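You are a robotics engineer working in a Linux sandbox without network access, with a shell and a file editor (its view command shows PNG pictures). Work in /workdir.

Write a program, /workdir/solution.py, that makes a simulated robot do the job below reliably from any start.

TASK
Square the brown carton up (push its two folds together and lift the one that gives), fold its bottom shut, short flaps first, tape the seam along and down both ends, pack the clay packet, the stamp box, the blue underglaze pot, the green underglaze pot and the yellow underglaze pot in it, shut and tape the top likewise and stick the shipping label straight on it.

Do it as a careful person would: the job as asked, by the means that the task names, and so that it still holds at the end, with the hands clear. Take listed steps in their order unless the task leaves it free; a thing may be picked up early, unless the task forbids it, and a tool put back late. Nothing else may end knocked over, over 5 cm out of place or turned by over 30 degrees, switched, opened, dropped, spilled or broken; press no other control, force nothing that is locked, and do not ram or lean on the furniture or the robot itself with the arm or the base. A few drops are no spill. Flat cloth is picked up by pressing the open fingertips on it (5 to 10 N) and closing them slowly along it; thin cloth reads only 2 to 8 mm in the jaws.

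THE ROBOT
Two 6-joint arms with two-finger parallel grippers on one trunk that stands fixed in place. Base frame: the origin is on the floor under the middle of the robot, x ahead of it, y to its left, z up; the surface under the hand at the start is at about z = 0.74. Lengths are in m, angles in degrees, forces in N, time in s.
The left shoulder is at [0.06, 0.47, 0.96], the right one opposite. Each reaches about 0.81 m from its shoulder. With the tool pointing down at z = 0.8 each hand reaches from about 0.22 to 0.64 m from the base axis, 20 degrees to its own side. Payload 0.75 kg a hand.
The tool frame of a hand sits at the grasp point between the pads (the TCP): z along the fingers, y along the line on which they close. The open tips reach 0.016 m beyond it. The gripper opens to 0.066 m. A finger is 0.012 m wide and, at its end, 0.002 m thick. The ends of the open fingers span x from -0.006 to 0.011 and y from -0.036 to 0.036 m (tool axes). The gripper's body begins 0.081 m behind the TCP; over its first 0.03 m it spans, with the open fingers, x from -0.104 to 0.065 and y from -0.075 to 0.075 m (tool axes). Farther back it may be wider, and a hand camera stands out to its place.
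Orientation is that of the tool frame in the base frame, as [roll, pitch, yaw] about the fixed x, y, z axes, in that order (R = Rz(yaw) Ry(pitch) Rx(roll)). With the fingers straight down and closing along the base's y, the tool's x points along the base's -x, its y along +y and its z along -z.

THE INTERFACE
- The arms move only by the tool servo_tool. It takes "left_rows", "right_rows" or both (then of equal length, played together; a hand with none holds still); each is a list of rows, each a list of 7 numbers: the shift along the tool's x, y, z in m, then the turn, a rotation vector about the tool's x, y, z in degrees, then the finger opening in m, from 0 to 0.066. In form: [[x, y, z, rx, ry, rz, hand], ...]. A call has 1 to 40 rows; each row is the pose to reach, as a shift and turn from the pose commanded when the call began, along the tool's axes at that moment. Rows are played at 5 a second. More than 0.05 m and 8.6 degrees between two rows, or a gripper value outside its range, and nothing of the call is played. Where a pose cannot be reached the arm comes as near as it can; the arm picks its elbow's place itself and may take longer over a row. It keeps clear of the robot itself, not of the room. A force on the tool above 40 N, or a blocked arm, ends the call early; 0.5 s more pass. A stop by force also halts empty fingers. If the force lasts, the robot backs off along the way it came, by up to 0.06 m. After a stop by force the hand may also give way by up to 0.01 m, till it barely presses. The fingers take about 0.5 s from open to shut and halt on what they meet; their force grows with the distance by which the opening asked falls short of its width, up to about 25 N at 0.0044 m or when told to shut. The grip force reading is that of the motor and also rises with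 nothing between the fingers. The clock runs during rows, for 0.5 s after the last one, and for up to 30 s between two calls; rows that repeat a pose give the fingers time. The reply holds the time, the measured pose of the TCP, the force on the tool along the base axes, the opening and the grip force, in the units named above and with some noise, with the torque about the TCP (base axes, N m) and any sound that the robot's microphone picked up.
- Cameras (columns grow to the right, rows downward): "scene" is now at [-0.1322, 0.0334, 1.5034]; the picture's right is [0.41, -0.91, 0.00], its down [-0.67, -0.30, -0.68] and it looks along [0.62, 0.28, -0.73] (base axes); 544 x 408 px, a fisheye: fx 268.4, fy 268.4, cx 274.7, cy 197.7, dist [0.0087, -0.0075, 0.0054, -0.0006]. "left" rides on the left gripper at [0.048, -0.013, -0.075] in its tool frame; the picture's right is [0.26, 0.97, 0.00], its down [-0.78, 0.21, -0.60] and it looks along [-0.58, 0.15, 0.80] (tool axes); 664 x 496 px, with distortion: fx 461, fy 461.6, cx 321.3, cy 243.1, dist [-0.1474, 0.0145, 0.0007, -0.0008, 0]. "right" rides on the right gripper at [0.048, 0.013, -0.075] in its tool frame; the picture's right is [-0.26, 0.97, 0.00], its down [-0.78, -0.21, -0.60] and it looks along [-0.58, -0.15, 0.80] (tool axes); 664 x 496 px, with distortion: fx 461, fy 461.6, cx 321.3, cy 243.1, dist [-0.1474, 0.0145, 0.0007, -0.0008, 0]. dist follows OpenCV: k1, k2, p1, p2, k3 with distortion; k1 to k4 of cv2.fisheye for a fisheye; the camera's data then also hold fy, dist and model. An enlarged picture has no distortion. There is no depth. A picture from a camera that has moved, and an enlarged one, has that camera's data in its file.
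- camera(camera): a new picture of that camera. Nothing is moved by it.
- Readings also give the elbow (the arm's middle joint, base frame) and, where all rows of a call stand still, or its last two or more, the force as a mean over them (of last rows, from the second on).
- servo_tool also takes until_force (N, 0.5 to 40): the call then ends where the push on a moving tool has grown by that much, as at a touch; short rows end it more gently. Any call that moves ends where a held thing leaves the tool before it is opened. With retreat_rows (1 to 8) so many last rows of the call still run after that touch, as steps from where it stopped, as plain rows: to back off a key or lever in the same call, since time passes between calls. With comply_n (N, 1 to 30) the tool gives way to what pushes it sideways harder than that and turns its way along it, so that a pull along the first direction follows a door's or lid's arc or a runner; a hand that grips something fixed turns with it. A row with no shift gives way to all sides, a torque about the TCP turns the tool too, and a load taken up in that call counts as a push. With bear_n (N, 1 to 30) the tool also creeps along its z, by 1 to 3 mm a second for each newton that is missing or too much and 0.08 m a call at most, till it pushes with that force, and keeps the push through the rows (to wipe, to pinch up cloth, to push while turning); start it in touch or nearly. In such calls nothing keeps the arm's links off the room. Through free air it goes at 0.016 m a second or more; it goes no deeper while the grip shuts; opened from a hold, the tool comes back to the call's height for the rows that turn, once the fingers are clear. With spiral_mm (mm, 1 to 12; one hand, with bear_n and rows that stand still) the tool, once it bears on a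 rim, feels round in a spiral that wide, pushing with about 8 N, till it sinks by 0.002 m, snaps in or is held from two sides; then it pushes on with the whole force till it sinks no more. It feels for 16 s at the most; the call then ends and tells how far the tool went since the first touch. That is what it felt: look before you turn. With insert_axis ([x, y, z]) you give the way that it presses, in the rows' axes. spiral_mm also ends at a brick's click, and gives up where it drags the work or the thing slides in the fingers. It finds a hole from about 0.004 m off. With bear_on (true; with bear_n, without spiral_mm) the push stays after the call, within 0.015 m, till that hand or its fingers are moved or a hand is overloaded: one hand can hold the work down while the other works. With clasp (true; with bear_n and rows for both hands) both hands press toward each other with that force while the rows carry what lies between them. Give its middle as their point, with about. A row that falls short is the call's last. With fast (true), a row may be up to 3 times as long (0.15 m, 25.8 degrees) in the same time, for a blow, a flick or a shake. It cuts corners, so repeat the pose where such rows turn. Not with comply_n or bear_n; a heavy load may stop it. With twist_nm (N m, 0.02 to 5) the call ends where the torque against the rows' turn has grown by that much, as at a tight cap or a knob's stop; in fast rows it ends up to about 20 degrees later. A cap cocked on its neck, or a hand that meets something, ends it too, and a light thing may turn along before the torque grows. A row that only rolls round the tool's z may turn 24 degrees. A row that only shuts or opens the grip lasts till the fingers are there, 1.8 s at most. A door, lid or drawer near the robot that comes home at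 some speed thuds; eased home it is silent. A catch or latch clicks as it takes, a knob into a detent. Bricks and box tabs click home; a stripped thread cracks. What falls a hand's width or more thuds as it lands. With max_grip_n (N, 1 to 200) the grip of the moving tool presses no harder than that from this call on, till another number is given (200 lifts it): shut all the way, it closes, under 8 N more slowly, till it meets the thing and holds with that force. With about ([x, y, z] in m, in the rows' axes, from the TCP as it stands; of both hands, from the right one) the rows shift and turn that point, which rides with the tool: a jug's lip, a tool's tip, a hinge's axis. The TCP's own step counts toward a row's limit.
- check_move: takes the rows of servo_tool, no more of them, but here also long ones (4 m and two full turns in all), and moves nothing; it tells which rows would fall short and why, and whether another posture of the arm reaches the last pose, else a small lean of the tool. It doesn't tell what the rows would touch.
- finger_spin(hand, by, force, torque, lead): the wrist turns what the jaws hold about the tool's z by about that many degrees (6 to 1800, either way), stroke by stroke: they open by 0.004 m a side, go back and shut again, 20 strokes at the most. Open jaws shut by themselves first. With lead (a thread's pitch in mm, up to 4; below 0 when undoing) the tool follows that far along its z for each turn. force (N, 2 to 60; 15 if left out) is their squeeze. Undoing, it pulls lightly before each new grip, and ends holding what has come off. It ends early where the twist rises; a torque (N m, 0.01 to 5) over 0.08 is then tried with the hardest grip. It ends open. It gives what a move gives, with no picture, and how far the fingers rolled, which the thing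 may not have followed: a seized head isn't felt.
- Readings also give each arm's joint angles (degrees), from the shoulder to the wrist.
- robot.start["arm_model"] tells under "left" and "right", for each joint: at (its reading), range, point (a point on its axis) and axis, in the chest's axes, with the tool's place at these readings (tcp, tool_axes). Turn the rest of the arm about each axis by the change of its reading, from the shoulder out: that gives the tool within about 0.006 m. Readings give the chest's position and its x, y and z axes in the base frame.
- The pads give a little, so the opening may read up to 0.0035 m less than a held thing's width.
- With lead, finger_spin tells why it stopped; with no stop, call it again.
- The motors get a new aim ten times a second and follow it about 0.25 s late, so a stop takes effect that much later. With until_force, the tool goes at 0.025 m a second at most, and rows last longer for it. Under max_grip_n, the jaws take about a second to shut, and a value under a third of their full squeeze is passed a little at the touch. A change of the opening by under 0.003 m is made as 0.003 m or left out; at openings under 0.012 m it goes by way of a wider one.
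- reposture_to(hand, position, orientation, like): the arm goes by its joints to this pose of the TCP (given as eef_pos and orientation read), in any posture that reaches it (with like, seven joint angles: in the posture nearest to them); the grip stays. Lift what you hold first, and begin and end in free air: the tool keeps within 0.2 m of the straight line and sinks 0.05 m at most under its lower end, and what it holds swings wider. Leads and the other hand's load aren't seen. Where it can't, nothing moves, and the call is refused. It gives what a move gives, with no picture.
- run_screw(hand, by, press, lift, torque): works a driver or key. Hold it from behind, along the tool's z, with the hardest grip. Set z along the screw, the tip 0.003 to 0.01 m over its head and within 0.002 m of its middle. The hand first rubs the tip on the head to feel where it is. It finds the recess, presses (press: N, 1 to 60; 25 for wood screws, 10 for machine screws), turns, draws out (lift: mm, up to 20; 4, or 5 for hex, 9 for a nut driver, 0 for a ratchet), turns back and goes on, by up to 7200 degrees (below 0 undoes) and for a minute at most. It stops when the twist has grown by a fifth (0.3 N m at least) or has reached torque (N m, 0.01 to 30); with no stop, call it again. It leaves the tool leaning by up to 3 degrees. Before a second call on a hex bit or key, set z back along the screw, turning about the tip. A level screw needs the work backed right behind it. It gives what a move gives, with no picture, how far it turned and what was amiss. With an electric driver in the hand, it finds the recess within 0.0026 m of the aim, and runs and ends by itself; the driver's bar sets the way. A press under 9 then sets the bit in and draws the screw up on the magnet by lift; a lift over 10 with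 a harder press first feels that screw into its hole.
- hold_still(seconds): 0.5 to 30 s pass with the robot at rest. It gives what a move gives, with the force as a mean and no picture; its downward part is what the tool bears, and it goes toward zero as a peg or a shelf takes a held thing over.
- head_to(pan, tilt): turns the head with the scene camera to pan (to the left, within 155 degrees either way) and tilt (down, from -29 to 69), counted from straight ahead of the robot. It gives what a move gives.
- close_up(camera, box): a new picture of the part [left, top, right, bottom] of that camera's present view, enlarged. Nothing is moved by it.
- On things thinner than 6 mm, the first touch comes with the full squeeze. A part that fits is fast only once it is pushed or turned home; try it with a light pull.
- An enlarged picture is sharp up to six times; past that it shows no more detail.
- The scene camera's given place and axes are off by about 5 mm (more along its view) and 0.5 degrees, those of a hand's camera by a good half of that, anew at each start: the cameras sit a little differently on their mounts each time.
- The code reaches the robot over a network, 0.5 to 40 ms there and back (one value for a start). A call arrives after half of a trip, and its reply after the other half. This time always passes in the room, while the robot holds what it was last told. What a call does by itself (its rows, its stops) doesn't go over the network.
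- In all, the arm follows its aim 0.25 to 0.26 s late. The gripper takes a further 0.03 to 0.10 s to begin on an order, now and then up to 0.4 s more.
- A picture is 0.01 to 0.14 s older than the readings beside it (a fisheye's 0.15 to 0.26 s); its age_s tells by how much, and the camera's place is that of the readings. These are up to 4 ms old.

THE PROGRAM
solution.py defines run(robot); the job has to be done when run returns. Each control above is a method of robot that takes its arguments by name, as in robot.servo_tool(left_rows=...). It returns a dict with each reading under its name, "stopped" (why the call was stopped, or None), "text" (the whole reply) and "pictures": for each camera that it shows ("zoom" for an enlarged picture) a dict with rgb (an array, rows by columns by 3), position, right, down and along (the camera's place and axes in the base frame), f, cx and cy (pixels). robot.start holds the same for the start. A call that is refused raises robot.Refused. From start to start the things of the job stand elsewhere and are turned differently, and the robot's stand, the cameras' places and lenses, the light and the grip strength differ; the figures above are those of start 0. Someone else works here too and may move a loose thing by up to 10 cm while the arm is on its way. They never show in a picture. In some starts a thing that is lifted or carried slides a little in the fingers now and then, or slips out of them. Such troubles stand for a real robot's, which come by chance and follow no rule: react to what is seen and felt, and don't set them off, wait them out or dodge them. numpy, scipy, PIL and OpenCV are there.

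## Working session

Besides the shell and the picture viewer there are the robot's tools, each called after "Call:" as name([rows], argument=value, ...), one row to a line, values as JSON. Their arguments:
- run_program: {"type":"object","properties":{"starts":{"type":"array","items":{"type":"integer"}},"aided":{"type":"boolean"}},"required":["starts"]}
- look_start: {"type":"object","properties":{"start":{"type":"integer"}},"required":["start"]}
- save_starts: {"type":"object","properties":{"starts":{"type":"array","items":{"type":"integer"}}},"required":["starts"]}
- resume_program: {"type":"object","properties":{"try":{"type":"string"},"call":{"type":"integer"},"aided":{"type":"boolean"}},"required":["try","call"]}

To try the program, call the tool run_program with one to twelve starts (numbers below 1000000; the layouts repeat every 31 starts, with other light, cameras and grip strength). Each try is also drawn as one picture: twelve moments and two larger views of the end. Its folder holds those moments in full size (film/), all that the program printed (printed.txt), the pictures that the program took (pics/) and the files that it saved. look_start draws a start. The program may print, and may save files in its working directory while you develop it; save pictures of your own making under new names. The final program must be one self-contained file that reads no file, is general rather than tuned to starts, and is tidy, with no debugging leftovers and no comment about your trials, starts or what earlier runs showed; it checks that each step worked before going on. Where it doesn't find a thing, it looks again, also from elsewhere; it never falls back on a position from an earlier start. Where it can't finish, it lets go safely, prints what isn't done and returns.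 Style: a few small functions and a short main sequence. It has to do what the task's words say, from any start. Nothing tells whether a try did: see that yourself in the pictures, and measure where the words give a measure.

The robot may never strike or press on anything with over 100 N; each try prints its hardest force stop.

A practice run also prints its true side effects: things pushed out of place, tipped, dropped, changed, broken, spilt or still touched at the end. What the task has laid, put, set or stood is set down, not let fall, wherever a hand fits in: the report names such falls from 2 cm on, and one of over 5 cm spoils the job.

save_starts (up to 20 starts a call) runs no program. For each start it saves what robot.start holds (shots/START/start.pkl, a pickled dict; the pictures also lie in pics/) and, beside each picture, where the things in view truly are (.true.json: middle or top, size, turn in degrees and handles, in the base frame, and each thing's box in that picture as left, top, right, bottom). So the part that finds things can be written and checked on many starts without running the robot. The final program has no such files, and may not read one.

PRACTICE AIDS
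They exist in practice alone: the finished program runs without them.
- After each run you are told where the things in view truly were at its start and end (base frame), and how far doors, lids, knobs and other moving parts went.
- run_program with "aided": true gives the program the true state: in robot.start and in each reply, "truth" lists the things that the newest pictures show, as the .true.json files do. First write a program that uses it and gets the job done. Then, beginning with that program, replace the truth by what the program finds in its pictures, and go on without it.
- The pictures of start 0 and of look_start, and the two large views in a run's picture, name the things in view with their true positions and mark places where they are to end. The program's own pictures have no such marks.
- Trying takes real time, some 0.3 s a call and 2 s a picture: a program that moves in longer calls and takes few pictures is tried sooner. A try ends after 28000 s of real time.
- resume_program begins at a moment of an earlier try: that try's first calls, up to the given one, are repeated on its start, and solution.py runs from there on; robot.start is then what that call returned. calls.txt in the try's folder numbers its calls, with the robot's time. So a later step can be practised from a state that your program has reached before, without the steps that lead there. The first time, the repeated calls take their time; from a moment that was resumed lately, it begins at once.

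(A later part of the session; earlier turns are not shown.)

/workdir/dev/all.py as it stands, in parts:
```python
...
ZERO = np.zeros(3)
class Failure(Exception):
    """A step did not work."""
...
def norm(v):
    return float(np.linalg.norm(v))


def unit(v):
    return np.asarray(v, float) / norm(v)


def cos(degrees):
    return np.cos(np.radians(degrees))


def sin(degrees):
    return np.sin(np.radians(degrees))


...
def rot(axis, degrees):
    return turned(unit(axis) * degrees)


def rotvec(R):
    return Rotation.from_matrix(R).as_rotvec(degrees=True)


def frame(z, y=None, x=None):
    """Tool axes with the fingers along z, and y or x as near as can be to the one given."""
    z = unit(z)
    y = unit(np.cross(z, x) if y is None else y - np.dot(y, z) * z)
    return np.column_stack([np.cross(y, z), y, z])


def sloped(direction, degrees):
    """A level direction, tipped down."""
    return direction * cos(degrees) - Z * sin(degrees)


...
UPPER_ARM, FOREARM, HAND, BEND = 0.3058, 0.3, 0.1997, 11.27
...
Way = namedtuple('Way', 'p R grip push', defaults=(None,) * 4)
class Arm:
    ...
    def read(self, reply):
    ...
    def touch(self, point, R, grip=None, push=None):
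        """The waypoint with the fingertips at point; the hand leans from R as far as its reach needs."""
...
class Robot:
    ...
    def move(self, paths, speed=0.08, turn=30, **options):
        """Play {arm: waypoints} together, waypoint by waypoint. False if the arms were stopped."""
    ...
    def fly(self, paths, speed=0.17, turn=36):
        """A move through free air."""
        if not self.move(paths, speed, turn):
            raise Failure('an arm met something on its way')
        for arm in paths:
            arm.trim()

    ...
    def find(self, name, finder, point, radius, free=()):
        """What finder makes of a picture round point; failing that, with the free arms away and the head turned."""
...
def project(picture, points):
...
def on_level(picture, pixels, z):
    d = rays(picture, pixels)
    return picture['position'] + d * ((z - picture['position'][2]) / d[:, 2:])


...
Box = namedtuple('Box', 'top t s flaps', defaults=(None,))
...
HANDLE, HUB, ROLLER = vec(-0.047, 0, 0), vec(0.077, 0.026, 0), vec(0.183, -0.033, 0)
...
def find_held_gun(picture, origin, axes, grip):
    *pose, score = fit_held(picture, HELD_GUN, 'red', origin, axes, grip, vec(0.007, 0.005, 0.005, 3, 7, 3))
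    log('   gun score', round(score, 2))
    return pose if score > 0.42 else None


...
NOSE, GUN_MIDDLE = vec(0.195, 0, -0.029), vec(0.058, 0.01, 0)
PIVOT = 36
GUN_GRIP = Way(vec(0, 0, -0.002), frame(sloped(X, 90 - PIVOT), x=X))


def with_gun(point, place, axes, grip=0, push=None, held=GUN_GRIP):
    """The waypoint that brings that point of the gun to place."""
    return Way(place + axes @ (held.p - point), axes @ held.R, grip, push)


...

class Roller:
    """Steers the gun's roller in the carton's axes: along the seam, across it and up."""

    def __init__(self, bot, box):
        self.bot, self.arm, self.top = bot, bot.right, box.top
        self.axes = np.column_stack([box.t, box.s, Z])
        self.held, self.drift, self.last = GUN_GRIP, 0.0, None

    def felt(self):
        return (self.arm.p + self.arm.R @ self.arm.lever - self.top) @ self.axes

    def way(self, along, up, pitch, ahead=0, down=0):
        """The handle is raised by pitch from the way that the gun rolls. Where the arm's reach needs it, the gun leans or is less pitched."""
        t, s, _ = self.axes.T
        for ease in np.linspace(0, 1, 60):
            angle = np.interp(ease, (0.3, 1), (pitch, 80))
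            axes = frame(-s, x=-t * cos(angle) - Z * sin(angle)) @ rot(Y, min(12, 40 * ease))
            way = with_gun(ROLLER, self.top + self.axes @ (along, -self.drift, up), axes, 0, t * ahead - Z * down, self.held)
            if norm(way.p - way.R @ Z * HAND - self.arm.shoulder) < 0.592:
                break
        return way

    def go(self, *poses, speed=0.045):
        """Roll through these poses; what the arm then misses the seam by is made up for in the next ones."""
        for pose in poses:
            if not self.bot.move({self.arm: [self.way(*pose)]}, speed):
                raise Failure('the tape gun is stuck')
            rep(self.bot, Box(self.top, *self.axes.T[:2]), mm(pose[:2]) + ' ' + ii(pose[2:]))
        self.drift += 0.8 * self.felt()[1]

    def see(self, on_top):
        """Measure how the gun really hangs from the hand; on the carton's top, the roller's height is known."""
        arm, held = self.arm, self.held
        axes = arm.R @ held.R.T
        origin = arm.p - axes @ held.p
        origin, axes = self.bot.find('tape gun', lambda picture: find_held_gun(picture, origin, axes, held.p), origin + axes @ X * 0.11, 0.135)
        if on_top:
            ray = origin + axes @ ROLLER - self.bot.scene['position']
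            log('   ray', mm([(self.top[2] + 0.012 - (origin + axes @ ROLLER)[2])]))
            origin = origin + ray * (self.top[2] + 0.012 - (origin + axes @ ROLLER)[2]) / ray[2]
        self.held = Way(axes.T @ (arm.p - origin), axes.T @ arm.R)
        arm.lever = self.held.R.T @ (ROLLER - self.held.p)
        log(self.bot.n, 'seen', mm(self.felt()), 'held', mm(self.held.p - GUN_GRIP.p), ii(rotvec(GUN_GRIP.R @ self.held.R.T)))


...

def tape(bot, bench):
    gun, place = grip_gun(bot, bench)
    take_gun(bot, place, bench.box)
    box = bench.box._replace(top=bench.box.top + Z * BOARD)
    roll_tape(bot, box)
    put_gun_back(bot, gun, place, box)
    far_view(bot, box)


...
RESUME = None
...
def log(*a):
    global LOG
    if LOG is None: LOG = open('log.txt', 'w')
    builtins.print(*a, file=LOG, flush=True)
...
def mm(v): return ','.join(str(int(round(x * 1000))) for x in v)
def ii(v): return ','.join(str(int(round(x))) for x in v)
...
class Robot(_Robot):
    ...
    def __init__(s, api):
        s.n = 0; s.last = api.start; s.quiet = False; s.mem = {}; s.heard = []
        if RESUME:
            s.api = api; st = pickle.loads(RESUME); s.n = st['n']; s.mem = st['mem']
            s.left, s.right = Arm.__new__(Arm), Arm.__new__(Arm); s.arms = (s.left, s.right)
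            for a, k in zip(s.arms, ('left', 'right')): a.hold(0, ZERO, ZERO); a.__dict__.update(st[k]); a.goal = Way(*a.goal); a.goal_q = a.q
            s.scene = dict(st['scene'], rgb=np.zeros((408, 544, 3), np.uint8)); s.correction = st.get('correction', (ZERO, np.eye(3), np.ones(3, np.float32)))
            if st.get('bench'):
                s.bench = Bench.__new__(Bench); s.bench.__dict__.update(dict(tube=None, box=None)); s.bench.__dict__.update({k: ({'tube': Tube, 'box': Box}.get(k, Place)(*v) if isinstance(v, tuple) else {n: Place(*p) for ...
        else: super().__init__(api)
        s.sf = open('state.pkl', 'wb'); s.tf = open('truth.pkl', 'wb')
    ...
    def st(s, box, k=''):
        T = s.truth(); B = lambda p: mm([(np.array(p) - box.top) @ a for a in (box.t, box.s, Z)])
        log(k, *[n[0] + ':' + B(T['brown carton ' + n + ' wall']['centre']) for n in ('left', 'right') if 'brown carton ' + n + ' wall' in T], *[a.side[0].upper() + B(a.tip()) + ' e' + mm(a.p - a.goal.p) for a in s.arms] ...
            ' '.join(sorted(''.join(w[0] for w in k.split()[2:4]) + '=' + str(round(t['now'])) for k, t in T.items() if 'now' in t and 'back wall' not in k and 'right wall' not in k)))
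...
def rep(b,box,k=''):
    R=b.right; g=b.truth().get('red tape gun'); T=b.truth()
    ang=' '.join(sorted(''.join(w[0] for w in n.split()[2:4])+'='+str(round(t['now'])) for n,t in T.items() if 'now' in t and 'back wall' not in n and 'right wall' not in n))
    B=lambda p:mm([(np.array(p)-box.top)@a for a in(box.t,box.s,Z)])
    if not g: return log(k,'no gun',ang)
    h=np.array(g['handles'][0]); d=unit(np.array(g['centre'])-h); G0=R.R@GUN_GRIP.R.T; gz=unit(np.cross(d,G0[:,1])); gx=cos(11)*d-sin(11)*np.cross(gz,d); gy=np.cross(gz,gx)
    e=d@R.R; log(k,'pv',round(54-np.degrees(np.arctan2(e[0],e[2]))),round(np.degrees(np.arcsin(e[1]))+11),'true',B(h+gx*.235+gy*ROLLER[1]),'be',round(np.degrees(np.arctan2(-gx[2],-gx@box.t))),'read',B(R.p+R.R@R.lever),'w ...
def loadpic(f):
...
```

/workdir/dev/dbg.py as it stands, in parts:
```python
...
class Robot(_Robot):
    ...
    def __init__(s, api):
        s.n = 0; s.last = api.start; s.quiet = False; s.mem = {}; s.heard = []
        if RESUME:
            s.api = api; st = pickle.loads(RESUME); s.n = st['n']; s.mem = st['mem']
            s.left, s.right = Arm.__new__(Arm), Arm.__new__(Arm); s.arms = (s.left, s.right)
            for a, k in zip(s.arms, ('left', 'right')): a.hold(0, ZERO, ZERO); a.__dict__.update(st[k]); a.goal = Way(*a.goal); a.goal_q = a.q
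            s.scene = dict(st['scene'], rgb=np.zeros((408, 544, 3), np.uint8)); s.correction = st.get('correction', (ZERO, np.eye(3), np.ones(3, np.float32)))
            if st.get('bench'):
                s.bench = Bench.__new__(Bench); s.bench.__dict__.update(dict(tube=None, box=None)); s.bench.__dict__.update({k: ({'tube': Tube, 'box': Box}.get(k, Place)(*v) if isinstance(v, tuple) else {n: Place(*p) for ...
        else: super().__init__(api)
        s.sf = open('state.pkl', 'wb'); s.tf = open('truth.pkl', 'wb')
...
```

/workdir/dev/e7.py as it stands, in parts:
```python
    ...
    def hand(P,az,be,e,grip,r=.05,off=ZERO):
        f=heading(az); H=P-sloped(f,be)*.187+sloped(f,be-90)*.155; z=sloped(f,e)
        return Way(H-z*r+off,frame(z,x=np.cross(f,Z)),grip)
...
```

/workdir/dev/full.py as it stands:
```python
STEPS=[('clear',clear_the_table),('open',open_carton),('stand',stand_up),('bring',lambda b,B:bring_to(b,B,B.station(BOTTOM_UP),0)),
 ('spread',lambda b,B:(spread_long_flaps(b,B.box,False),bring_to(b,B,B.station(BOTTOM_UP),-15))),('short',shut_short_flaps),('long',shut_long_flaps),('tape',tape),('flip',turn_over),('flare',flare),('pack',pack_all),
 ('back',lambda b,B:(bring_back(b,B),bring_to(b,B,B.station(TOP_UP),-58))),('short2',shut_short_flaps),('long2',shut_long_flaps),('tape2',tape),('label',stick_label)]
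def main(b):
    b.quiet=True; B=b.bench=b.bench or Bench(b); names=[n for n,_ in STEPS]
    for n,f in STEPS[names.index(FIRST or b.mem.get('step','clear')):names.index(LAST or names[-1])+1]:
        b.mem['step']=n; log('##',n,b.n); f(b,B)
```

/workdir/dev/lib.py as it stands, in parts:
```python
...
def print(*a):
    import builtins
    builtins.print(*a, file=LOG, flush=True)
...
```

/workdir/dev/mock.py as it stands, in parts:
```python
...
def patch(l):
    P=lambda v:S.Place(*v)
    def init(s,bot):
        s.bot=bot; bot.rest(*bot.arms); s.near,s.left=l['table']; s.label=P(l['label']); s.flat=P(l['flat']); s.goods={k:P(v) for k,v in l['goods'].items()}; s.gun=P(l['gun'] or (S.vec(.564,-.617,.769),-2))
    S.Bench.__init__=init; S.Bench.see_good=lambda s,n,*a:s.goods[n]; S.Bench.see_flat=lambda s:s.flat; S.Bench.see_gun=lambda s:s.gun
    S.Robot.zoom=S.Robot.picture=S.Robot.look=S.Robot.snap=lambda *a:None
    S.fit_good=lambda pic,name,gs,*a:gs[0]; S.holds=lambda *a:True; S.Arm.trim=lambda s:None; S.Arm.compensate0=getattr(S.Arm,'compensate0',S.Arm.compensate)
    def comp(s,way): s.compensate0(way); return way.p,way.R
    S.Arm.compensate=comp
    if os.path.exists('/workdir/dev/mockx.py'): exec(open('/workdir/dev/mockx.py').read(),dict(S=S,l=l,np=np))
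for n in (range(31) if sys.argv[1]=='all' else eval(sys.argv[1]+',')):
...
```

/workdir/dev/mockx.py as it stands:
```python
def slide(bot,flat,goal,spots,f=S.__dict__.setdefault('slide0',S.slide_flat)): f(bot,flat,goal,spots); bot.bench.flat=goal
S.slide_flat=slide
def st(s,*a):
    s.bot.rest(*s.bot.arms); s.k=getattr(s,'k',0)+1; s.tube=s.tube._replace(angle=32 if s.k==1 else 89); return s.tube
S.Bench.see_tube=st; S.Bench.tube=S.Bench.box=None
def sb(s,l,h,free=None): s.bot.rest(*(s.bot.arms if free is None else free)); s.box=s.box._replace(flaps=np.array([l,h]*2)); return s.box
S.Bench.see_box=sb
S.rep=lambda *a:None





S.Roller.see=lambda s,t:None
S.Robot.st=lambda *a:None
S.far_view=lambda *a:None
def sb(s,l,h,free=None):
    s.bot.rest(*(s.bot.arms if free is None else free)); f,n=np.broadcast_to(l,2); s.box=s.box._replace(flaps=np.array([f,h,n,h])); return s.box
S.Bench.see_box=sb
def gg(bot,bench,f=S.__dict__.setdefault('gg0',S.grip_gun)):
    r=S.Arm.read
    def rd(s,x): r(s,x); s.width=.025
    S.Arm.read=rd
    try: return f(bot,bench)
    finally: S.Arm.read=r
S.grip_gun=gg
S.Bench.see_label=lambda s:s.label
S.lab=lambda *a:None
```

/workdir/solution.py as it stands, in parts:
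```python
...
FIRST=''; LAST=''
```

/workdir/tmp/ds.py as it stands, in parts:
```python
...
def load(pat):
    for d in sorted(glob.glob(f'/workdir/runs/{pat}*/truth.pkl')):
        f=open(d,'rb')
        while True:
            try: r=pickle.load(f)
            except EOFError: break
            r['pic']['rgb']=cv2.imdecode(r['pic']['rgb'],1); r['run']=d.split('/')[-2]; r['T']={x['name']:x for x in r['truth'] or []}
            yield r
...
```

View /workdir/tmp/m.png

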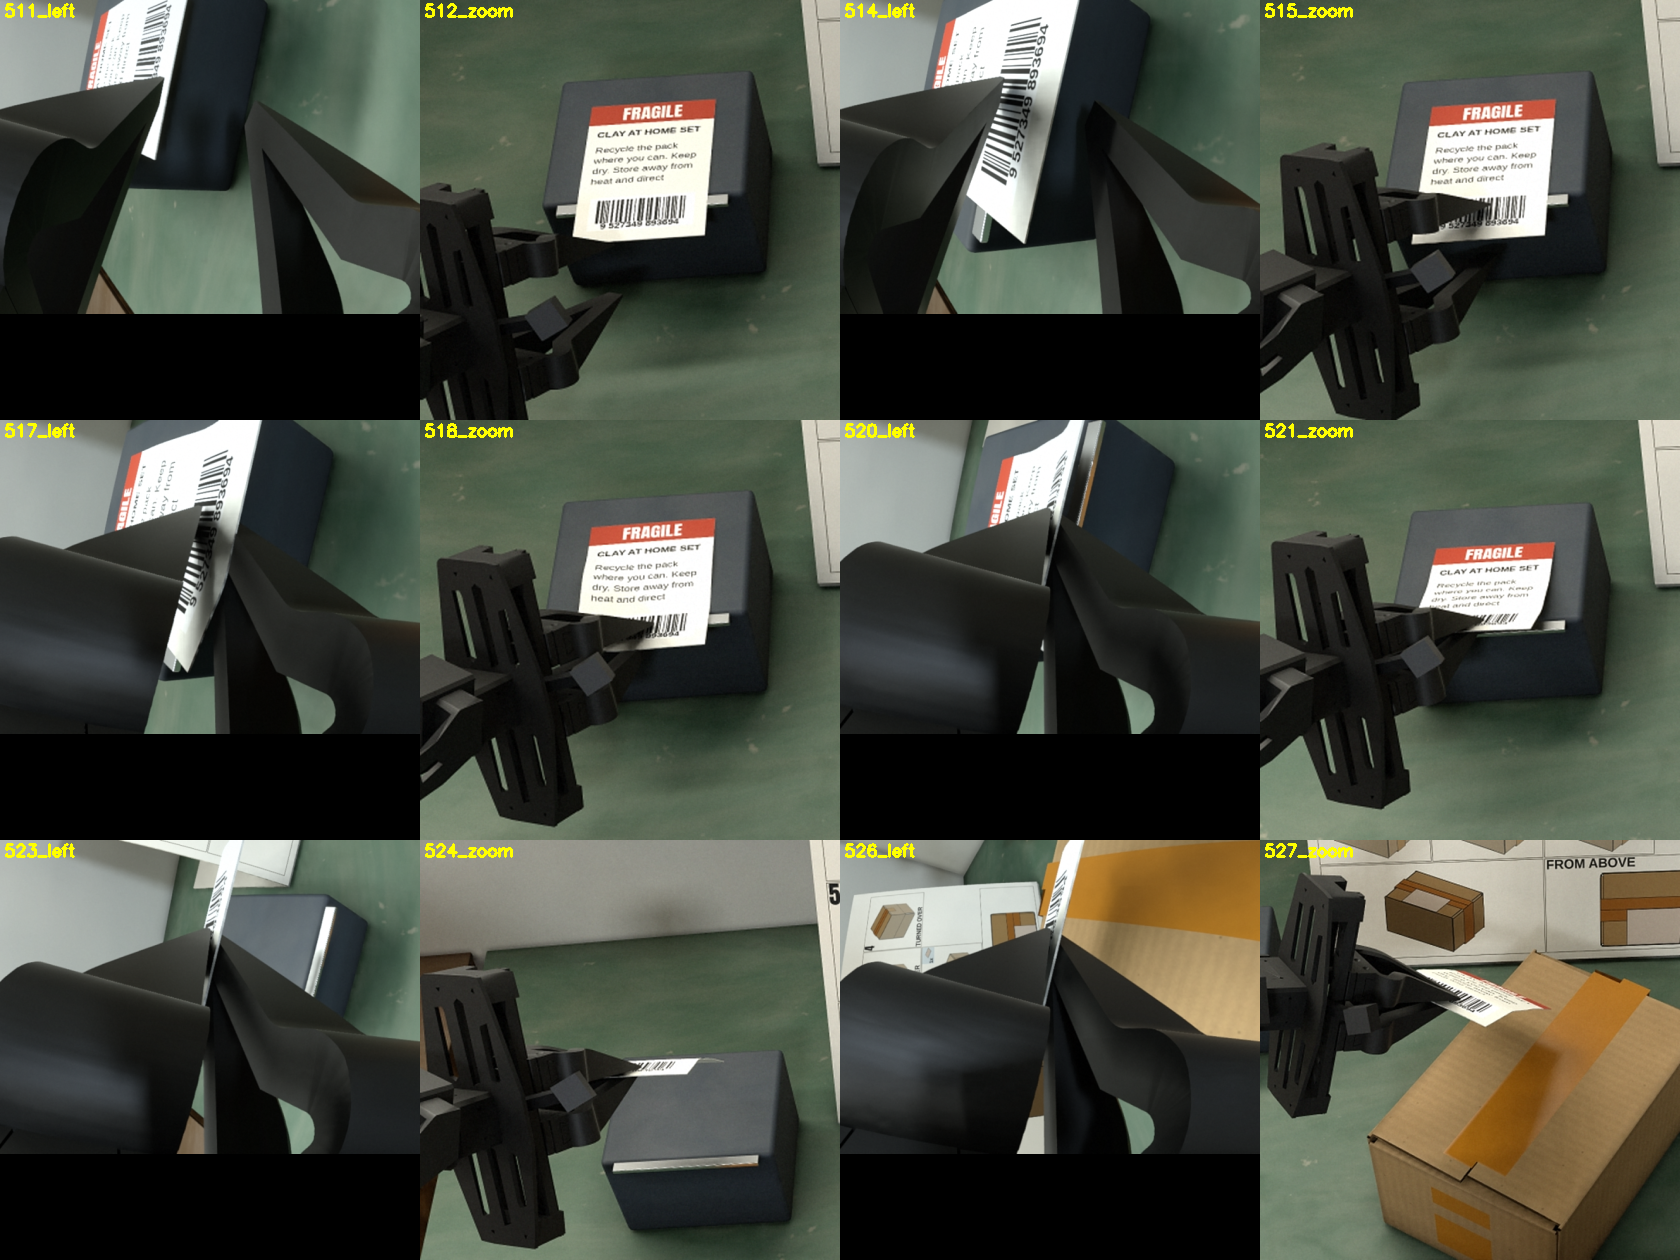

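```bash
cd /workdir; for s in 5 22; do echo == $s; sed -n '/## tape/,/## [fl]/p' runs/100_start$s/log.txt | grep 'pv \|snap\|##' | sed 's/   ! [0-9]* tape>roll_tape>go heard:/      >>/; s/ w [0-9]*//' | cut -c1-120; done
```

```text
== 5
## tape 165
-110,50 110 pv 9 3 true -112,15,50 be 110 read -111,7,51 l:110,-7,-60
-110,50 110 pv 9 3 true -115,3,48 be 110 read -113,3,47 l:110,-7,-60
-155,40 115 pv 9 4 true -160,-1,42 be 116 read -158,-1,39 l:110,-7,-60
-155,-42 132 pv 10 4 true -158,3,-37 be 132 read -156,-1,-43 l:110,-7,-60
-128,-40 132,11 pv 10 -1 true -125,3,-48 be 130 read -113,2,-41 l:110,-7,-60
-128,-5 128,11 pv 10 -4 true -126,1,-22 be 124 read -106,1,-6 l:111,-7,-60
-128,8 122,4 pv 9 0 true -121,1,3 be 122 read -111,2,9 l:111,-7,-60
-120,30 116,1 pv 11 1 true -122,4,22 be 115 read -115,-1,27 l:111,-7,-60
-88,26 108 pv 11 2 true -92,0,20 be 107 read -87,-4,24 l:111,-7,-60
-88,12 105,1,11 pv 10 5 true -86,-3,11 be 106 read -90,-4,10 l:111,-7,-60
-60,12 96,1,11 pv 9 5 true -63,-6,11 be 96 read -61,-2,14 l:111,-7,-60
-10,12 82,1,11 pv 8 3 true -29,-8,9 be 80 read -13,-1,16 l:111,-7,-60
40,12 64,1,11 pv 7 0 true 24,-7,9 be 62 read 40,-4,10 l:111,-7,-60
75,12 46,1,11 pv 6 -3 true 58,-9,9 be 43 read 80,-3,2 l:111,-7,-60
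97,12 36,0,9 pv 6 -2 true 81,-8,7 be 33 read 100,-5,0 l:111,-7,-60
112,12 32,0,6 pv 6 -2 true 97,-7,9 be 29 read 115,-3,1 l:110,-9,-60
116,12 30,0,1 pv 6 1 true 104,-5,8 be 29 read 117,-3,9 l:110,-9,-60
140,8 28 pv 6 1 true 128,-6,4 be 27 read 140,-4,6 l:110,-9,-60
140,-18 24 pv 6 1 true 128,-5,-22 be 23 read 140,-3,-21 l:110,-9,-60
      >> snap, rip
127,-18 23,-8 pv 6 7 true 123,-4,-38 be 26 read 124,-1,-22 l:109,-9,-60
127,-40 23,-8 pv 5 7 true 124,-6,-54 be 27 read 123,-1,-37 l:108,-10,-60
      >> snap
127,-40 45,-7 pv 4 8 true 124,-11,-56 be 48 read 118,-2,-45 l:108,-10,-60
127,-40 60,-5 pv 4 9 true 134,-12,-51 be 65 read 122,-2,-44 l:108,-10,-60
170,-40 60 pv 10 4 true 166,3,-45 be 62 read 169,-4,-40 l:108,-10,-60
170,70 75 pv 10 5 true 168,6,61 be 77 read 168,-1,64 l:108,-10,-60
## flip 223
## tape2 394
-110,50 110 pv 12 3 true -112,2,46 be 110 read -110,-1,50 l:110,0,-57
-110,50 110 pv 12 4 true -115,-2,42 be 110 read -109,1,45 l:110,0,-57
-155,40 115 pv 12 4 true -163,-3,36 be 114 read -158,-2,39 l:110,0,-57
-155,-42 132 pv 12 3 true -158,-2,-43 be 131 read -152,-1,-42 l:110,0,-57
      >> rip, snap, rip
-128,-40 132,11 pv 12 -1 true -125,1,-56 be 129 read -110,3,-43 l:110,0,-57
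      >> snap, rip
-128,-5 128,11 pv 12 -4 true -125,-1,-28 be 123 read -102,1,-7 l:110,0,-57
-128,8 122,4 pv 13 -1 true -125,1,-7 be 119 read -109,2,7 l:110,0,-57
-120,30 116,1 pv 12 2 true -126,-3,17 be 114 read -115,0,25 l:110,0,-57
-88,26 108 pv 12 2 true -97,-4,15 be 106 read -87,0,23 l:110,0,-57
-88,12 105,1,11 pv 11 6 true -87,-5,13 be 107 read -88,1,14 l:110,0,-57
-60,12 96,1,11 pv 10 6 true -57,-3,12 be 97 read -60,0,15 l:110,0,-57
-10,12 82,1,11 pv 8 3 true -27,-7,11 be 79 read -13,3,18 l:110,0,-57
40,12 64,1,11 pv 6 0 true 27,-9,11 be 63 read 40,0,10 l:110,0,-57
75,12 46,1,11 pv 6 -3 true 62,-9,9 be 44 read 80,-1,3 l:110,0,-57
97,12 36,0,9 pv 6 -3 true 79,-8,9 be 34 read 97,0,1 l:110,0,-57
112,12 32,0,6 pv 6 -3 true 97,-7,9 be 29 read 114,-1,2
116,12 30,0,1 pv 6 0 true 104,-8,10 be 29 read 115,0,11
140,8 28 pv 5 1 true 130,-7,6 be 27 read 139,1,8
140,-18 24 pv 6 1 true 129,-6,-21 be 24 read 139,1,-19
      >> snap, rip
127,-18 23,-8 pv -2 7 true 127,-30,-41 be 27 read 118,1,-23
127,-40 23,-8 pv -5 9 true 127,-39,-56 be 28 read 113,1,-36
      >> snap
127,-40 45,-7 pv -7 11 true 133,-48,-55 be 52 read 106,-3,-44
127,-40 60,-5 pv -7 11 true 139,-47,-43 be 67 read 112,-1,-42
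170,-40 60 pv 9 2 true 163,2,-43 be 61 read 169,-1,-41
170,70 75 pv 8 3 true 166,2,63 be 76 read 167,0,65
## label 452
== 22
## tape 158
-110,50 110 pv 6 1 true -108,15,52 be 111 read -108,6,51 l:110,-7,-60
-110,50 110 pv 6 1 true -110,2,48 be 111 read -109,2,48 l:110,-7,-60
-155,40 115 pv 6 0 true -159,1,39 be 115 read -156,-1,40 l:110,-7,-60
-155,-42 132 pv 6 0 true -158,1,-48 be 131 read -155,1,-43 l:110,-7,-60
-128,-40 132,11 pv 7 -5 true -125,4,-61 be 129 read -112,1,-40 l:110,-7,-60
-128,-5 128,11 pv 7 -7 true -125,5,-29 be 124 read -108,2,-5 l:110,-7,-60
-128,8 122,4 pv 7 -6 true -126,6,-11 be 118 read -111,0,7 l:110,-7,-60
-120,30 116,1 pv 8 -1 true -118,5,19 be 116 read -114,-1,28 l:110,-7,-60
-88,26 108 pv 8 0 true -91,5,17 be 107 read -87,-1,24 l:110,-7,-60
-88,12 105,1,11 pv 6 3 true -83,-1,10 be 107 read -88,-3,12 l:110,-7,-60
-60,12 96,1,11 pv 6 5 true -55,-3,11 be 98 read -58,-3,10 l:110,-7,-60
-10,12 82,1,11 pv 5 4 true -5,-2,10 be 83 read -10,2,12 l:110,-7,-60
40,12 64,1,11 pv 4 2 true 33,-4,10 be 65 read 38,-1,12
75,12 46,1,11 pv 4 -1 true 63,-7,8 be 45 read 78,-2,6
97,12 36,0,9 pv 4 -1 true 83,-6,8 be 35 read 99,-4,2 l:110,-6,-60
112,12 32,0,6 pv 4 -1 true 99,-4,9 be 31 read 115,-2,1 l:110,-6,-60
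116,12 30,0,1 pv 5 2 true 108,0,9 be 31 read 117,-3,8 l:110,-6,-60
140,8 28 pv 6 2 true 131,2,7 be 29 read 140,-3,6 l:110,-7,-60
140,-18 24 pv 5 2 true 131,1,-19 be 25 read 139,-2,-20 l:110,-7,-60
127,-18 23,-8 pv 4 8 true 122,-5,-37 be 28 read 120,-2,-23 l:108,-8,-60
127,-40 23,-8 pv 4 9 true 124,-3,-52 be 29 read 118,-1,-36 l:108,-8,-60
      >> snap
127,-40 45,-7 pv 3 9 true 123,-7,-58 be 50 read 110,-2,-43 l:108,-8,-60
127,-40 60,-5 pv 4 10 true 132,-5,-51 be 66 read 112,0,-40 l:108,-8,-60
170,-40 60 pv 8 6 true 178,5,-49 be 65 read 171,-5,-41 l:108,-8,-60
170,70 75 pv 9 6 true 176,10,60 be 79 read 169,-3,64 l:108,-8,-60
## flip 213
## tape2 382
-110,50 110 pv 6 0 true -109,7,48 be 110 read -109,-1,50 l:111,0,-57
-110,50 110 pv 7 0 true -112,2,47 be 110 read -109,0,50 l:111,0,-57
-155,40 115 pv 7 1 true -158,-2,34 be 115 read -156,-3,37 l:111,0,-57
-155,-42 132 pv 7 0 true -156,-1,-51 be 132 read -154,0,-44 l:111,0,-57
      >> rip, snap, rip
-128,-40 132,11 pv 6 -7 true -125,-1,-66 be 128 read -110,3,-43 l:111,0,-57
      >> snap, rip
-128,-5 128,11 pv 6 -8 true -124,-2,-33 be 123 read -105,0,-8 l:111,0,-57
-128,8 122,4 pv 6 -6 true -126,0,-13 be 119 read -111,1,6 l:111,0,-57
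-120,30 116,1 pv 9 -1 true -120,7,16 be 116 read -115,-2,26 l:111,0,-57
-88,26 108 pv 9 -1 true -93,6,15 be 108 read -87,0,23 l:111,0,-57
-88,12 105,1,11 pv 6 5 true -78,-2,13 be 110 read -87,-1,11 l:111,0,-57
-60,12 96,1,11 pv 7 6 true -49,-5,12 be 100 read -57,-1,11 l:111,0,-57
-10,12 82,1,11 pv 7 7 true 8,-3,11 be 88 read -8,1,13 l:111,0,-57
40,12 64,1,11 pv 5 1 true 29,-11,12 be 63 read 38,6,12 l:111,0,-57
75,12 46,1,11 pv 4 -1 true 61,-21,11 be 44 read 76,-1,5 l:111,0,-57
97,12 36,0,9 pv 5 -1 true 83,-19,10 be 34 read 97,-1,1 l:111,0,-57
112,12 32,0,6 pv 5 -1 true 100,-16,10 be 30 read 113,-1,1
116,12 30,0,1 pv 7 3 true 108,-11,10 be 30 read 116,-1,7
      >> snap
140,8 28 pv 7 2 true 130,-8,11 be 27 read 138,0,6
140,-18 24 pv 8 3 true 131,-4,-16 be 24 read 139,2,-21
127,-18 23,-8 pv 1 9 true 125,-26,-34 be 27 read 116,0,-24
127,-40 23,-8 pv -1 9 true 126,-32,-50 be 28 read 113,-1,-39
      >> snap
127,-40 45,-7 pv -2 10 true 129,-37,-54 be 50 read 108,-2,-45
127,-40 60,-5 pv -2 11 true 139,-37,-47 be 67 read 114,-2,-44
170,-40 60 pv 12 6 true 171,8,-45 be 62 read 169,2,-40
170,70 75 pv 13 6 true 171,13,60 be 77 read 168,3,63
## label 437
```

```bash
cd /workdir; cat dev/e23.py
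```

```text
def gp(b,box,k):
    g=b.truth().get('red tape gun'); A=np.column_stack([box.t,box.s,Z]); R=b.right
    if not g: return
    h=np.array(g['handles'][0]); d=unit(np.array(g['centre'])-h); e=d@R.R
    rep0(b,box,k+' piv %d tw %d'%(round(54-np.degrees(np.arctan2(e[0],e[2]))),round(np.degrees(np.arcsin(e[1]))+11)))
rep0=rep
def main(b):
    global rep; rep=gp
    b.quiet=True; B=b.bench
    if b.right.weight:
        roll_tape(b,B.box._replace(top=B.box.top+Z*BOARD)); put_gun_back(b,B.gun,tipping_place(b.right,B.gun),B.box)
    else: tape(b,B)
    far_view(b,B.box)
```

```bash
cd /workdir; python3 - <<'E'
import cv2,glob,numpy as np
ims=[]
for s in (5,22,2):
    fs=sorted(glob.glob(f'runs/100_start{s}/pics/*_right.png'))[1:]
    for f in fs:
        n=int(f.split('/')[-1][:3]); z=[g for g in sorted(glob.glob(f'runs/100_start{s}/pics/*_zoom.png')) if int(g.split('/')[-1][:3])>n][0]
        for g in (f,z):
            i=cv2.imread(g); k=400/max(i.shape[:2]); i=cv2.resize(i,None,fx=k,fy=k,interpolation=cv2.INTER_AREA); i=np.pad(i,((0,400-i.shape[0]),(0,400-i.shape[1]),(0,0))); cv2.putText(i,f'{s} '+g.split('/')[-1],(4,16),0,.55,(0,255,255),2); ims.append(i)
ims=ims[:8]
cv2.imwrite('tmp/m.png',np.vstack([np.hstack(ims[r:r+4]) for r in range(0,len(ims),4)]))
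E
```

```text
(no output)
```

View /workdir/tmp/m.png

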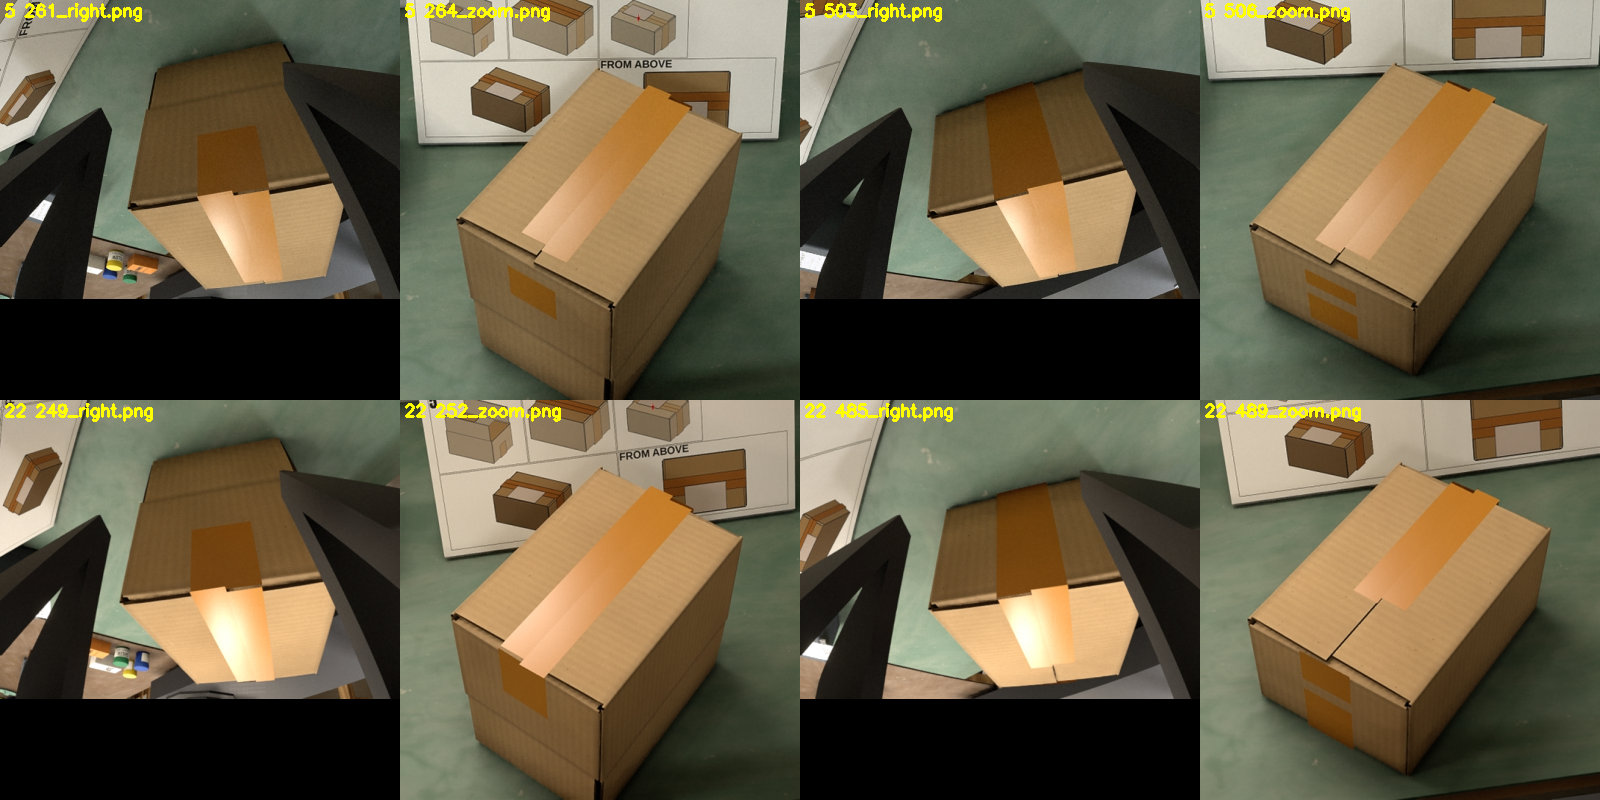

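```bash
cd /workdir
cat > dev/b.sh <<'E'
#!/bin/bash
# b.sh NAME [RUN:CALL ...]   (the state that matches the resumed readings is picked)
cd /workdir; n=$1; shift; cat dev/p?_*.py dev/dbg.py > dev/all.py; cat dev/all.py dev/$n.py > solution.py
if [ -n "$1" ]; then python3 - "$@" <<'PY'
import sys,glob,pickle
out=[]
for a in sys.argv[1:]:
    r,c=a.split(':'); d=sorted(glob.glob(f'/workdir/runs/{r}*'))[0]
    f=open(d+'/state.pkl','rb'); st=[]
    while True:
        try: st.append(pickle.load(f))
        except EOFError: break
    out.append([x for x in st if x['n']==int(c)][-1]); print(d,c,out[-1]['mem'].get('step'))
open('/workdir/solution.py','a').write(f'\nRESUME = {pickle.dumps(out)!r}\n')
PY
fi
python3 -m py_compile solution.py
E
cat > dev/f.sh <<'E'
#!/bin/bash
# f.sh LAST|- [FIRST|-] [RUN:CALL ...] : build the full sequence; LAST '=' runs only the resumed step
cd /workdir; l=$1; f=$2; shift; shift; dev/b.sh full "$@"; printf "\nFIRST='%s'; LAST='%s'\n" "${f/-/}" "${l/-/}" >> solution.py
E
python3 - <<'E'
f='dev/dbg.py'; s=open(f).read()
s=s.replace("st = pickle.loads(RESUME);","st = min(pickle.loads(RESUME), key=lambda st: sum(norm(st[k]['p'] - api.start[k + '_eef_pos']) for k in ('left', 'right')) if 'left_eef_pos' in api.start else norm(api.start['pictures'][list(api.start['pictures'])[0]]['position'] - st['scene']['position'] + st['correction'][0]));")
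s=s.replace("""'read',B(R.p+R.R@R.lever),'w',round(R.width*1e4),""","""'ln',round(np.degrees(np.arcsin(gx@box.s))),'f',ii([R.force@a for a in(box.t,box.s,Z)]),""")
open(f,'w').write(s)
f='dev/full.py'; s=open(f).read()
s=s.replace("names.index(LAST or names[-1])+1]","names.index(b.mem['step'] if LAST=='=' else LAST or names[-1])+1]")
open(f,'w').write(s)

f='dev/p4_tape.py'; s=open(f).read()
a=s.index('class Roller:'); b=s.index('def tape(bot')
s=s[:a]+'''class Roller:
    """Steers the gun's roller in the carton's axes: along the seam, across it and up."""

    def __init__(self, bot, box):
        self.bot, self.arm, self.top = bot, bot.right, box.top
        self.axes = np.column_stack([box.t, box.s, Z])
        self.held, self.miss, self.aim = GUN_GRIP, ZERO, ZERO

    def way(self, along, up, pitch, ahead=0, down=0):
        """The handle is raised by pitch from the way that the gun rolls. Where the arm's reach needs it, the gun leans or is less pitched."""
        t, s, _ = self.axes.T
        self.aim, push = self.top + self.axes @ (along, 0, up), t * ahead - Z * down
        for ease in np.linspace(0, 1, 60):
            angle = np.interp(ease, (0.2, 1), (pitch, 80))
            axes = frame(-s, x=-t * cos(angle) - Z * sin(angle)) @ rot(Y, min(8, 40 * ease))
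            soft = axes @ unit(np.cross(Z, ROLLER))
            way = with_gun(ROLLER, self.aim - self.miss + soft * (soft @ push) * GIVE, axes, 0, push, self.held)
            if norm(way.p - way.R @ Z * HAND - self.arm.shoulder) < 0.592:
                break
        return way

    def go(self, *poses, speed=0.045):
        for pose in poses:
            if not self.bot.move({self.arm: [self.way(*pose)]}, speed):
                raise Failure('the tape gun is stuck')
            rep(self.bot, Box(self.top, *self.axes.T[:2]), mm(pose[:2]) + ' ' + ii(pose[2:]))

    def see(self):
        axes = self.arm.R @ self.held.R.T
        origin = self.arm.p - axes @ self.held.p
        return self.bot.find('tape gun', lambda picture: find_held_gun(picture, origin, axes, self.held.p), origin + axes @ X * 0.11, 0.135)

    def see_hanging(self):
        """Measure how the gun really hangs from the hand."""
        arm, (origin, axes) = self.arm, self.see()
        self.held = Way(axes.T @ (arm.p - origin), axes.T @ arm.R)
        arm.lever = self.held.R.T @ (ROLLER - self.held.p)
        log(self.bot.n, 'seen', mm((origin + axes @ ROLLER - self.top) @ self.axes), 'held', mm(self.held.p - GUN_GRIP.p), ii(rotvec(GUN_GRIP.R @ self.held.R.T)))

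    def see_rolling(self):
        """Measure by how much the roller, which is on the carton's top, misses its aim."""
        origin, axes = self.see()
        roller = on_level(self.bot.scene, project(self.bot.scene, origin + axes @ ROLLER), self.aim[2])[0]
        self.miss = self.miss + 0.8 * (roller - self.aim)
        log(self.bot.n, 'seen', mm((roller - self.top) @ self.axes), 'miss', mm(self.miss @ self.axes))


def roll_tape(bot, box):
    """Up the far end, along the seam and down the near end, the left hand keeping the carton shut and in place."""
    left, right = bot.arms
    roller = Roller(bot, box)
    bot.fly({right: roller.way(-0.1, 0.06, 110)}, 0.12)
    for _ in range(2):
        roller.see_hanging()
        bot.fly({right: roller.way(-0.11, 0.05, 110)}, 0.05)
    roller.go((-0.155, 0.04, 115), (-0.15, -0.045, 132), speed=0.1)
    roller.go((-0.126, -0.045, 132), (-0.125, -0.036, 132, 9))
    roller.go((-0.125, -0.004, 128, 8), (-0.125, 0.002, 124, 1), (-0.122, 0.03, 116), (-0.097, 0.026, 108), (-0.095, 0.012, 105, 1, 11))
    roller.see_rolling()
    roller.go((-0.06, 0.012, 96, 1, 11))
    roller.go((-0.01, 0.012, 82, 1, 11))
    slant = frame(sloped(rot(Z, -54) @ -box.t, 48), x=-X)
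    bot.fly({left: [Way(push=ZERO), Way(left.goal.p + Z * 0.03 + box.t * 0.02), Way(left.goal.p + Z * 0.05 + box.t * 0.06 + box.s * 0.12),
                    left.touch(box.top + box.s * 0.16 + Z * 0.05, slant, 0)]})
    roller.see_rolling()
    roller.go((0.04, 0.012, 64, 1, 10))
    roller.go((0.08, 0.012, 40, 1, 8))
    roller.see_rolling()
    roller.go((0.104, 0.012, 32, 0, 7), (0.106, 0.012, 30, 0, 1))
    spot = box.top - box.t * 0.03 + box.s * 0.03
    bot.fly({left: left.touch(spot + Z * 0.04, slant)})
    bot.move({left: left.touch(spot + Z * 0.003, slant, 0, -Z * 15)}, 0.04)
    roller.go((0.134, 0.01, 28), (0.134, -0.012, 24), (0.125, -0.014, 23), (0.125, -0.018, 23, -7), (0.125, -0.045, 23, -7))
    roller.go((0.125, -0.045, 45, -6), (0.125, -0.045, 60, -4))
    roller.go((0.17, -0.04, 60), (0.17, 0.07, 75), speed=0.1)
    bot.fly({left: [Way(push=ZERO), Way(left.goal.p + Z * 0.03), Way(left.goal.p + Z * 0.1 + Y * 0.15)]})


'''+s[b:]
s=s.replace("PIVOT = 36\n","PIVOT = 36\n# By how much the roller gives way for each newton, as the handle twists in the jaws.\nGIVE = 0.0023\n")
open(f,'w').write(s)
f='dev/mockx.py'; s=open(f).read()
s=s.replace("S.Roller.see=lambda s,t:None","S.Roller.see_hanging=S.Roller.see_rolling=lambda s:None")
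open(f,'w').write(s)
E
dev/f.sh = - 100_start5:394 100_start22:382 100_start5:165; grep -n "^39[34] \|^16[45] " runs/100_start5/calls.txt | cut -c1-100
```

```text
/workdir/runs/100_start5 394 tape2
/workdir/runs/100_start22 382 tape2
/workdir/runs/100_start5 165 tape
164:164 350.4 s servo_tool
165:165 350.5 s close_up
393:393 856.7 s servo_tool
394:394 856.7 s close_up
```

```bash
cd /workdir; python3 - <<'E'
import re
f='dev/dbg.py'; s=open(f).read()
a=s.index("st = min(pickle.loads(RESUME)"); b=s.index("; s.n = st['n']")
s=s[:a]+"r0 = api.start if 'left_eef_pos' in api.start else api.hold_still(seconds=.5); st = min(pickle.loads(RESUME), key=lambda st: sum(norm(st[k]['p'] - r0[k + '_eef_pos']) for k in ('left', 'right')))"+s[b:]
s=s.replace("; s.n = st['n'];","; s.n = st['n'] + (r0 is not api.start);")
open(f,'w').write(s)
E
dev/f.sh = - 100_start5:394 100_start22:382 100_start5:165
```

```text
/workdir/runs/100_start5 394 tape2
/workdir/runs/100_start22 382 tape2
/workdir/runs/100_start5 165 tape
```

Call:
resume_program(try="100_start5", call=394, aided=true)

```text
start 5: the program ran to its end; ended at 984 s after 60 calls; force stops 0; side effects: none; picture: runs/101_start5/film.png
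truly, at the start (base frame, m): clay packet middle [0.54, 0.319, 0.759], turned -61.0 degrees; brown carton inside top [0.339, -0.114, 0.818], turned -81.0 degrees; stamp box middle [0.465, 0.139, 0.756], turned -99.0 degrees; blue underglaze pot middle [0.369, 0.176, 0.763], turned -87.0 degrees; green underglaze pot middle [0.318, 0.311, 0.763], turned 55.0 degrees; yellow underglaze pot middle [0.404, 0.058, 0.763], turned -6.0 degrees; shipping label middle [0.574, 0.175, 0.815], turned -92.0 degrees; brown carton left bottom flap middle [0.294, -0.086, 0.748], turned to 0.0 degrees (shut 90.0, open 0.0); brown carton front bottom flap middle [0.295, -0.121, 0.742], turned to 0.0 degrees (shut 90.0, open 0.0); brown carton left wall middle [0.382, -0.071, 0.748], turned to 2.0 degrees (shut 90.0, open 0.0); brown carton back bottom flap middle [0.32, -0.269, 0.751], turned to 0.0 degrees (shut 90.0, open 0.0); brown carton back wall middle [0.412, -0.254, 0.751], turned to 178.0 degrees (shut 90.0, open 0.0); brown carton left top flap middle [0.471, -0.057, 0.748], turned to 0.0 degrees (shut 90.0, open 0.0); brown carton front top flap middle [0.481, -0.091, 0.742], turned to 0.0 degrees (shut 90.0, open 0.0); brown carton back top flap middle [0.505, -0.239, 0.751], turned to 0.0 degrees (shut 90.0, open 0.0); label feeder middle [0.6, 0.174, 0.777], turned -92.0 degrees
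truly, at the end (base frame, m): brown carton middle [0.439, -0.034, 0.797], turned -40.0 degrees; clay packet middle [0.331, -0.037, 0.766], turned -38.0 degrees; stamp box middle [0.442, -0.121, 0.763], turned -38.0 degrees; blue underglaze pot middle [0.369, -0.145, 0.766], turned 154.0 degrees; green underglaze pot middle [0.376, -0.07, 0.769], turned 105.0 degrees; yellow underglaze pot middle [0.417, -0.059, 0.766], turned 45.0 degrees; shipping label middle [0.574, 0.175, 0.815], turned -92.0 degrees; red tape gun middle [0.45, -0.471, 0.769], turned 7.0 degrees; middle mould piece middle [0.5, 0.579, 0.779], turned -85.0 degrees; middle mould piece middle [0.435, 0.664, 0.779], turned -98.0 degrees; brown carton back top flap middle [0.369, -0.126, 0.853], turned to 90.4 degrees (shut 90.0, open 0.0); brown carton back wall middle [0.344, -0.156, 0.797], turned to 92.5 degrees (shut 90.0, open 0.0); brown carton right top flap middle [0.447, -0.144, 0.845], turned to 96.1 degrees (shut 90.0, open 0.0); pressure block middle [0.545, 0.665, 0.775], turned -86.0 degrees; red wedge middle [0.425, 0.786, 0.797], turned -90.0 degrees
truly, parts that move: brown carton left bottom flap turns from 90 (shut) to 0 (open) degrees: 0 at the start, 0 to 157.8 on the way, 89.8 at the end; brown carton front bottom flap turns from 90 (shut) to 0 (open) degrees: 0 at the start, -29.4 to 90.6 on the way, 90 at the end; brown carton left wall turns from 90 (shut) to 0 (open) degrees: 2 at the start, 2 to 135 on the way, 87.5 at the end; brown carton back bottom flap turns from 90 (shut) to 0 (open) degrees: 0 at the start, -36 to 90.5 on the way, 90.1 at the end; brown carton back wall turns from 90 (shut) to 0 (open) degrees: 178 at the start, 45 to 178 on the way, 92.5 at the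 end; brown carton left top flap turns from 90 (shut) to 0 (open) degrees: 0 at the start, -89.8 to 146.5 on the way, 93.5 at the end; brown carton front top flap turns from 90 (shut) to 0 (open) degrees: 0 at the start, -123.5 to 90.5 on the way, 90.4 at the end; brown carton back top flap turns from 90 (shut) to 0 (open) degrees: 0 at the start, -29.9 to 90.8 on the way, 90.4 at the end
```

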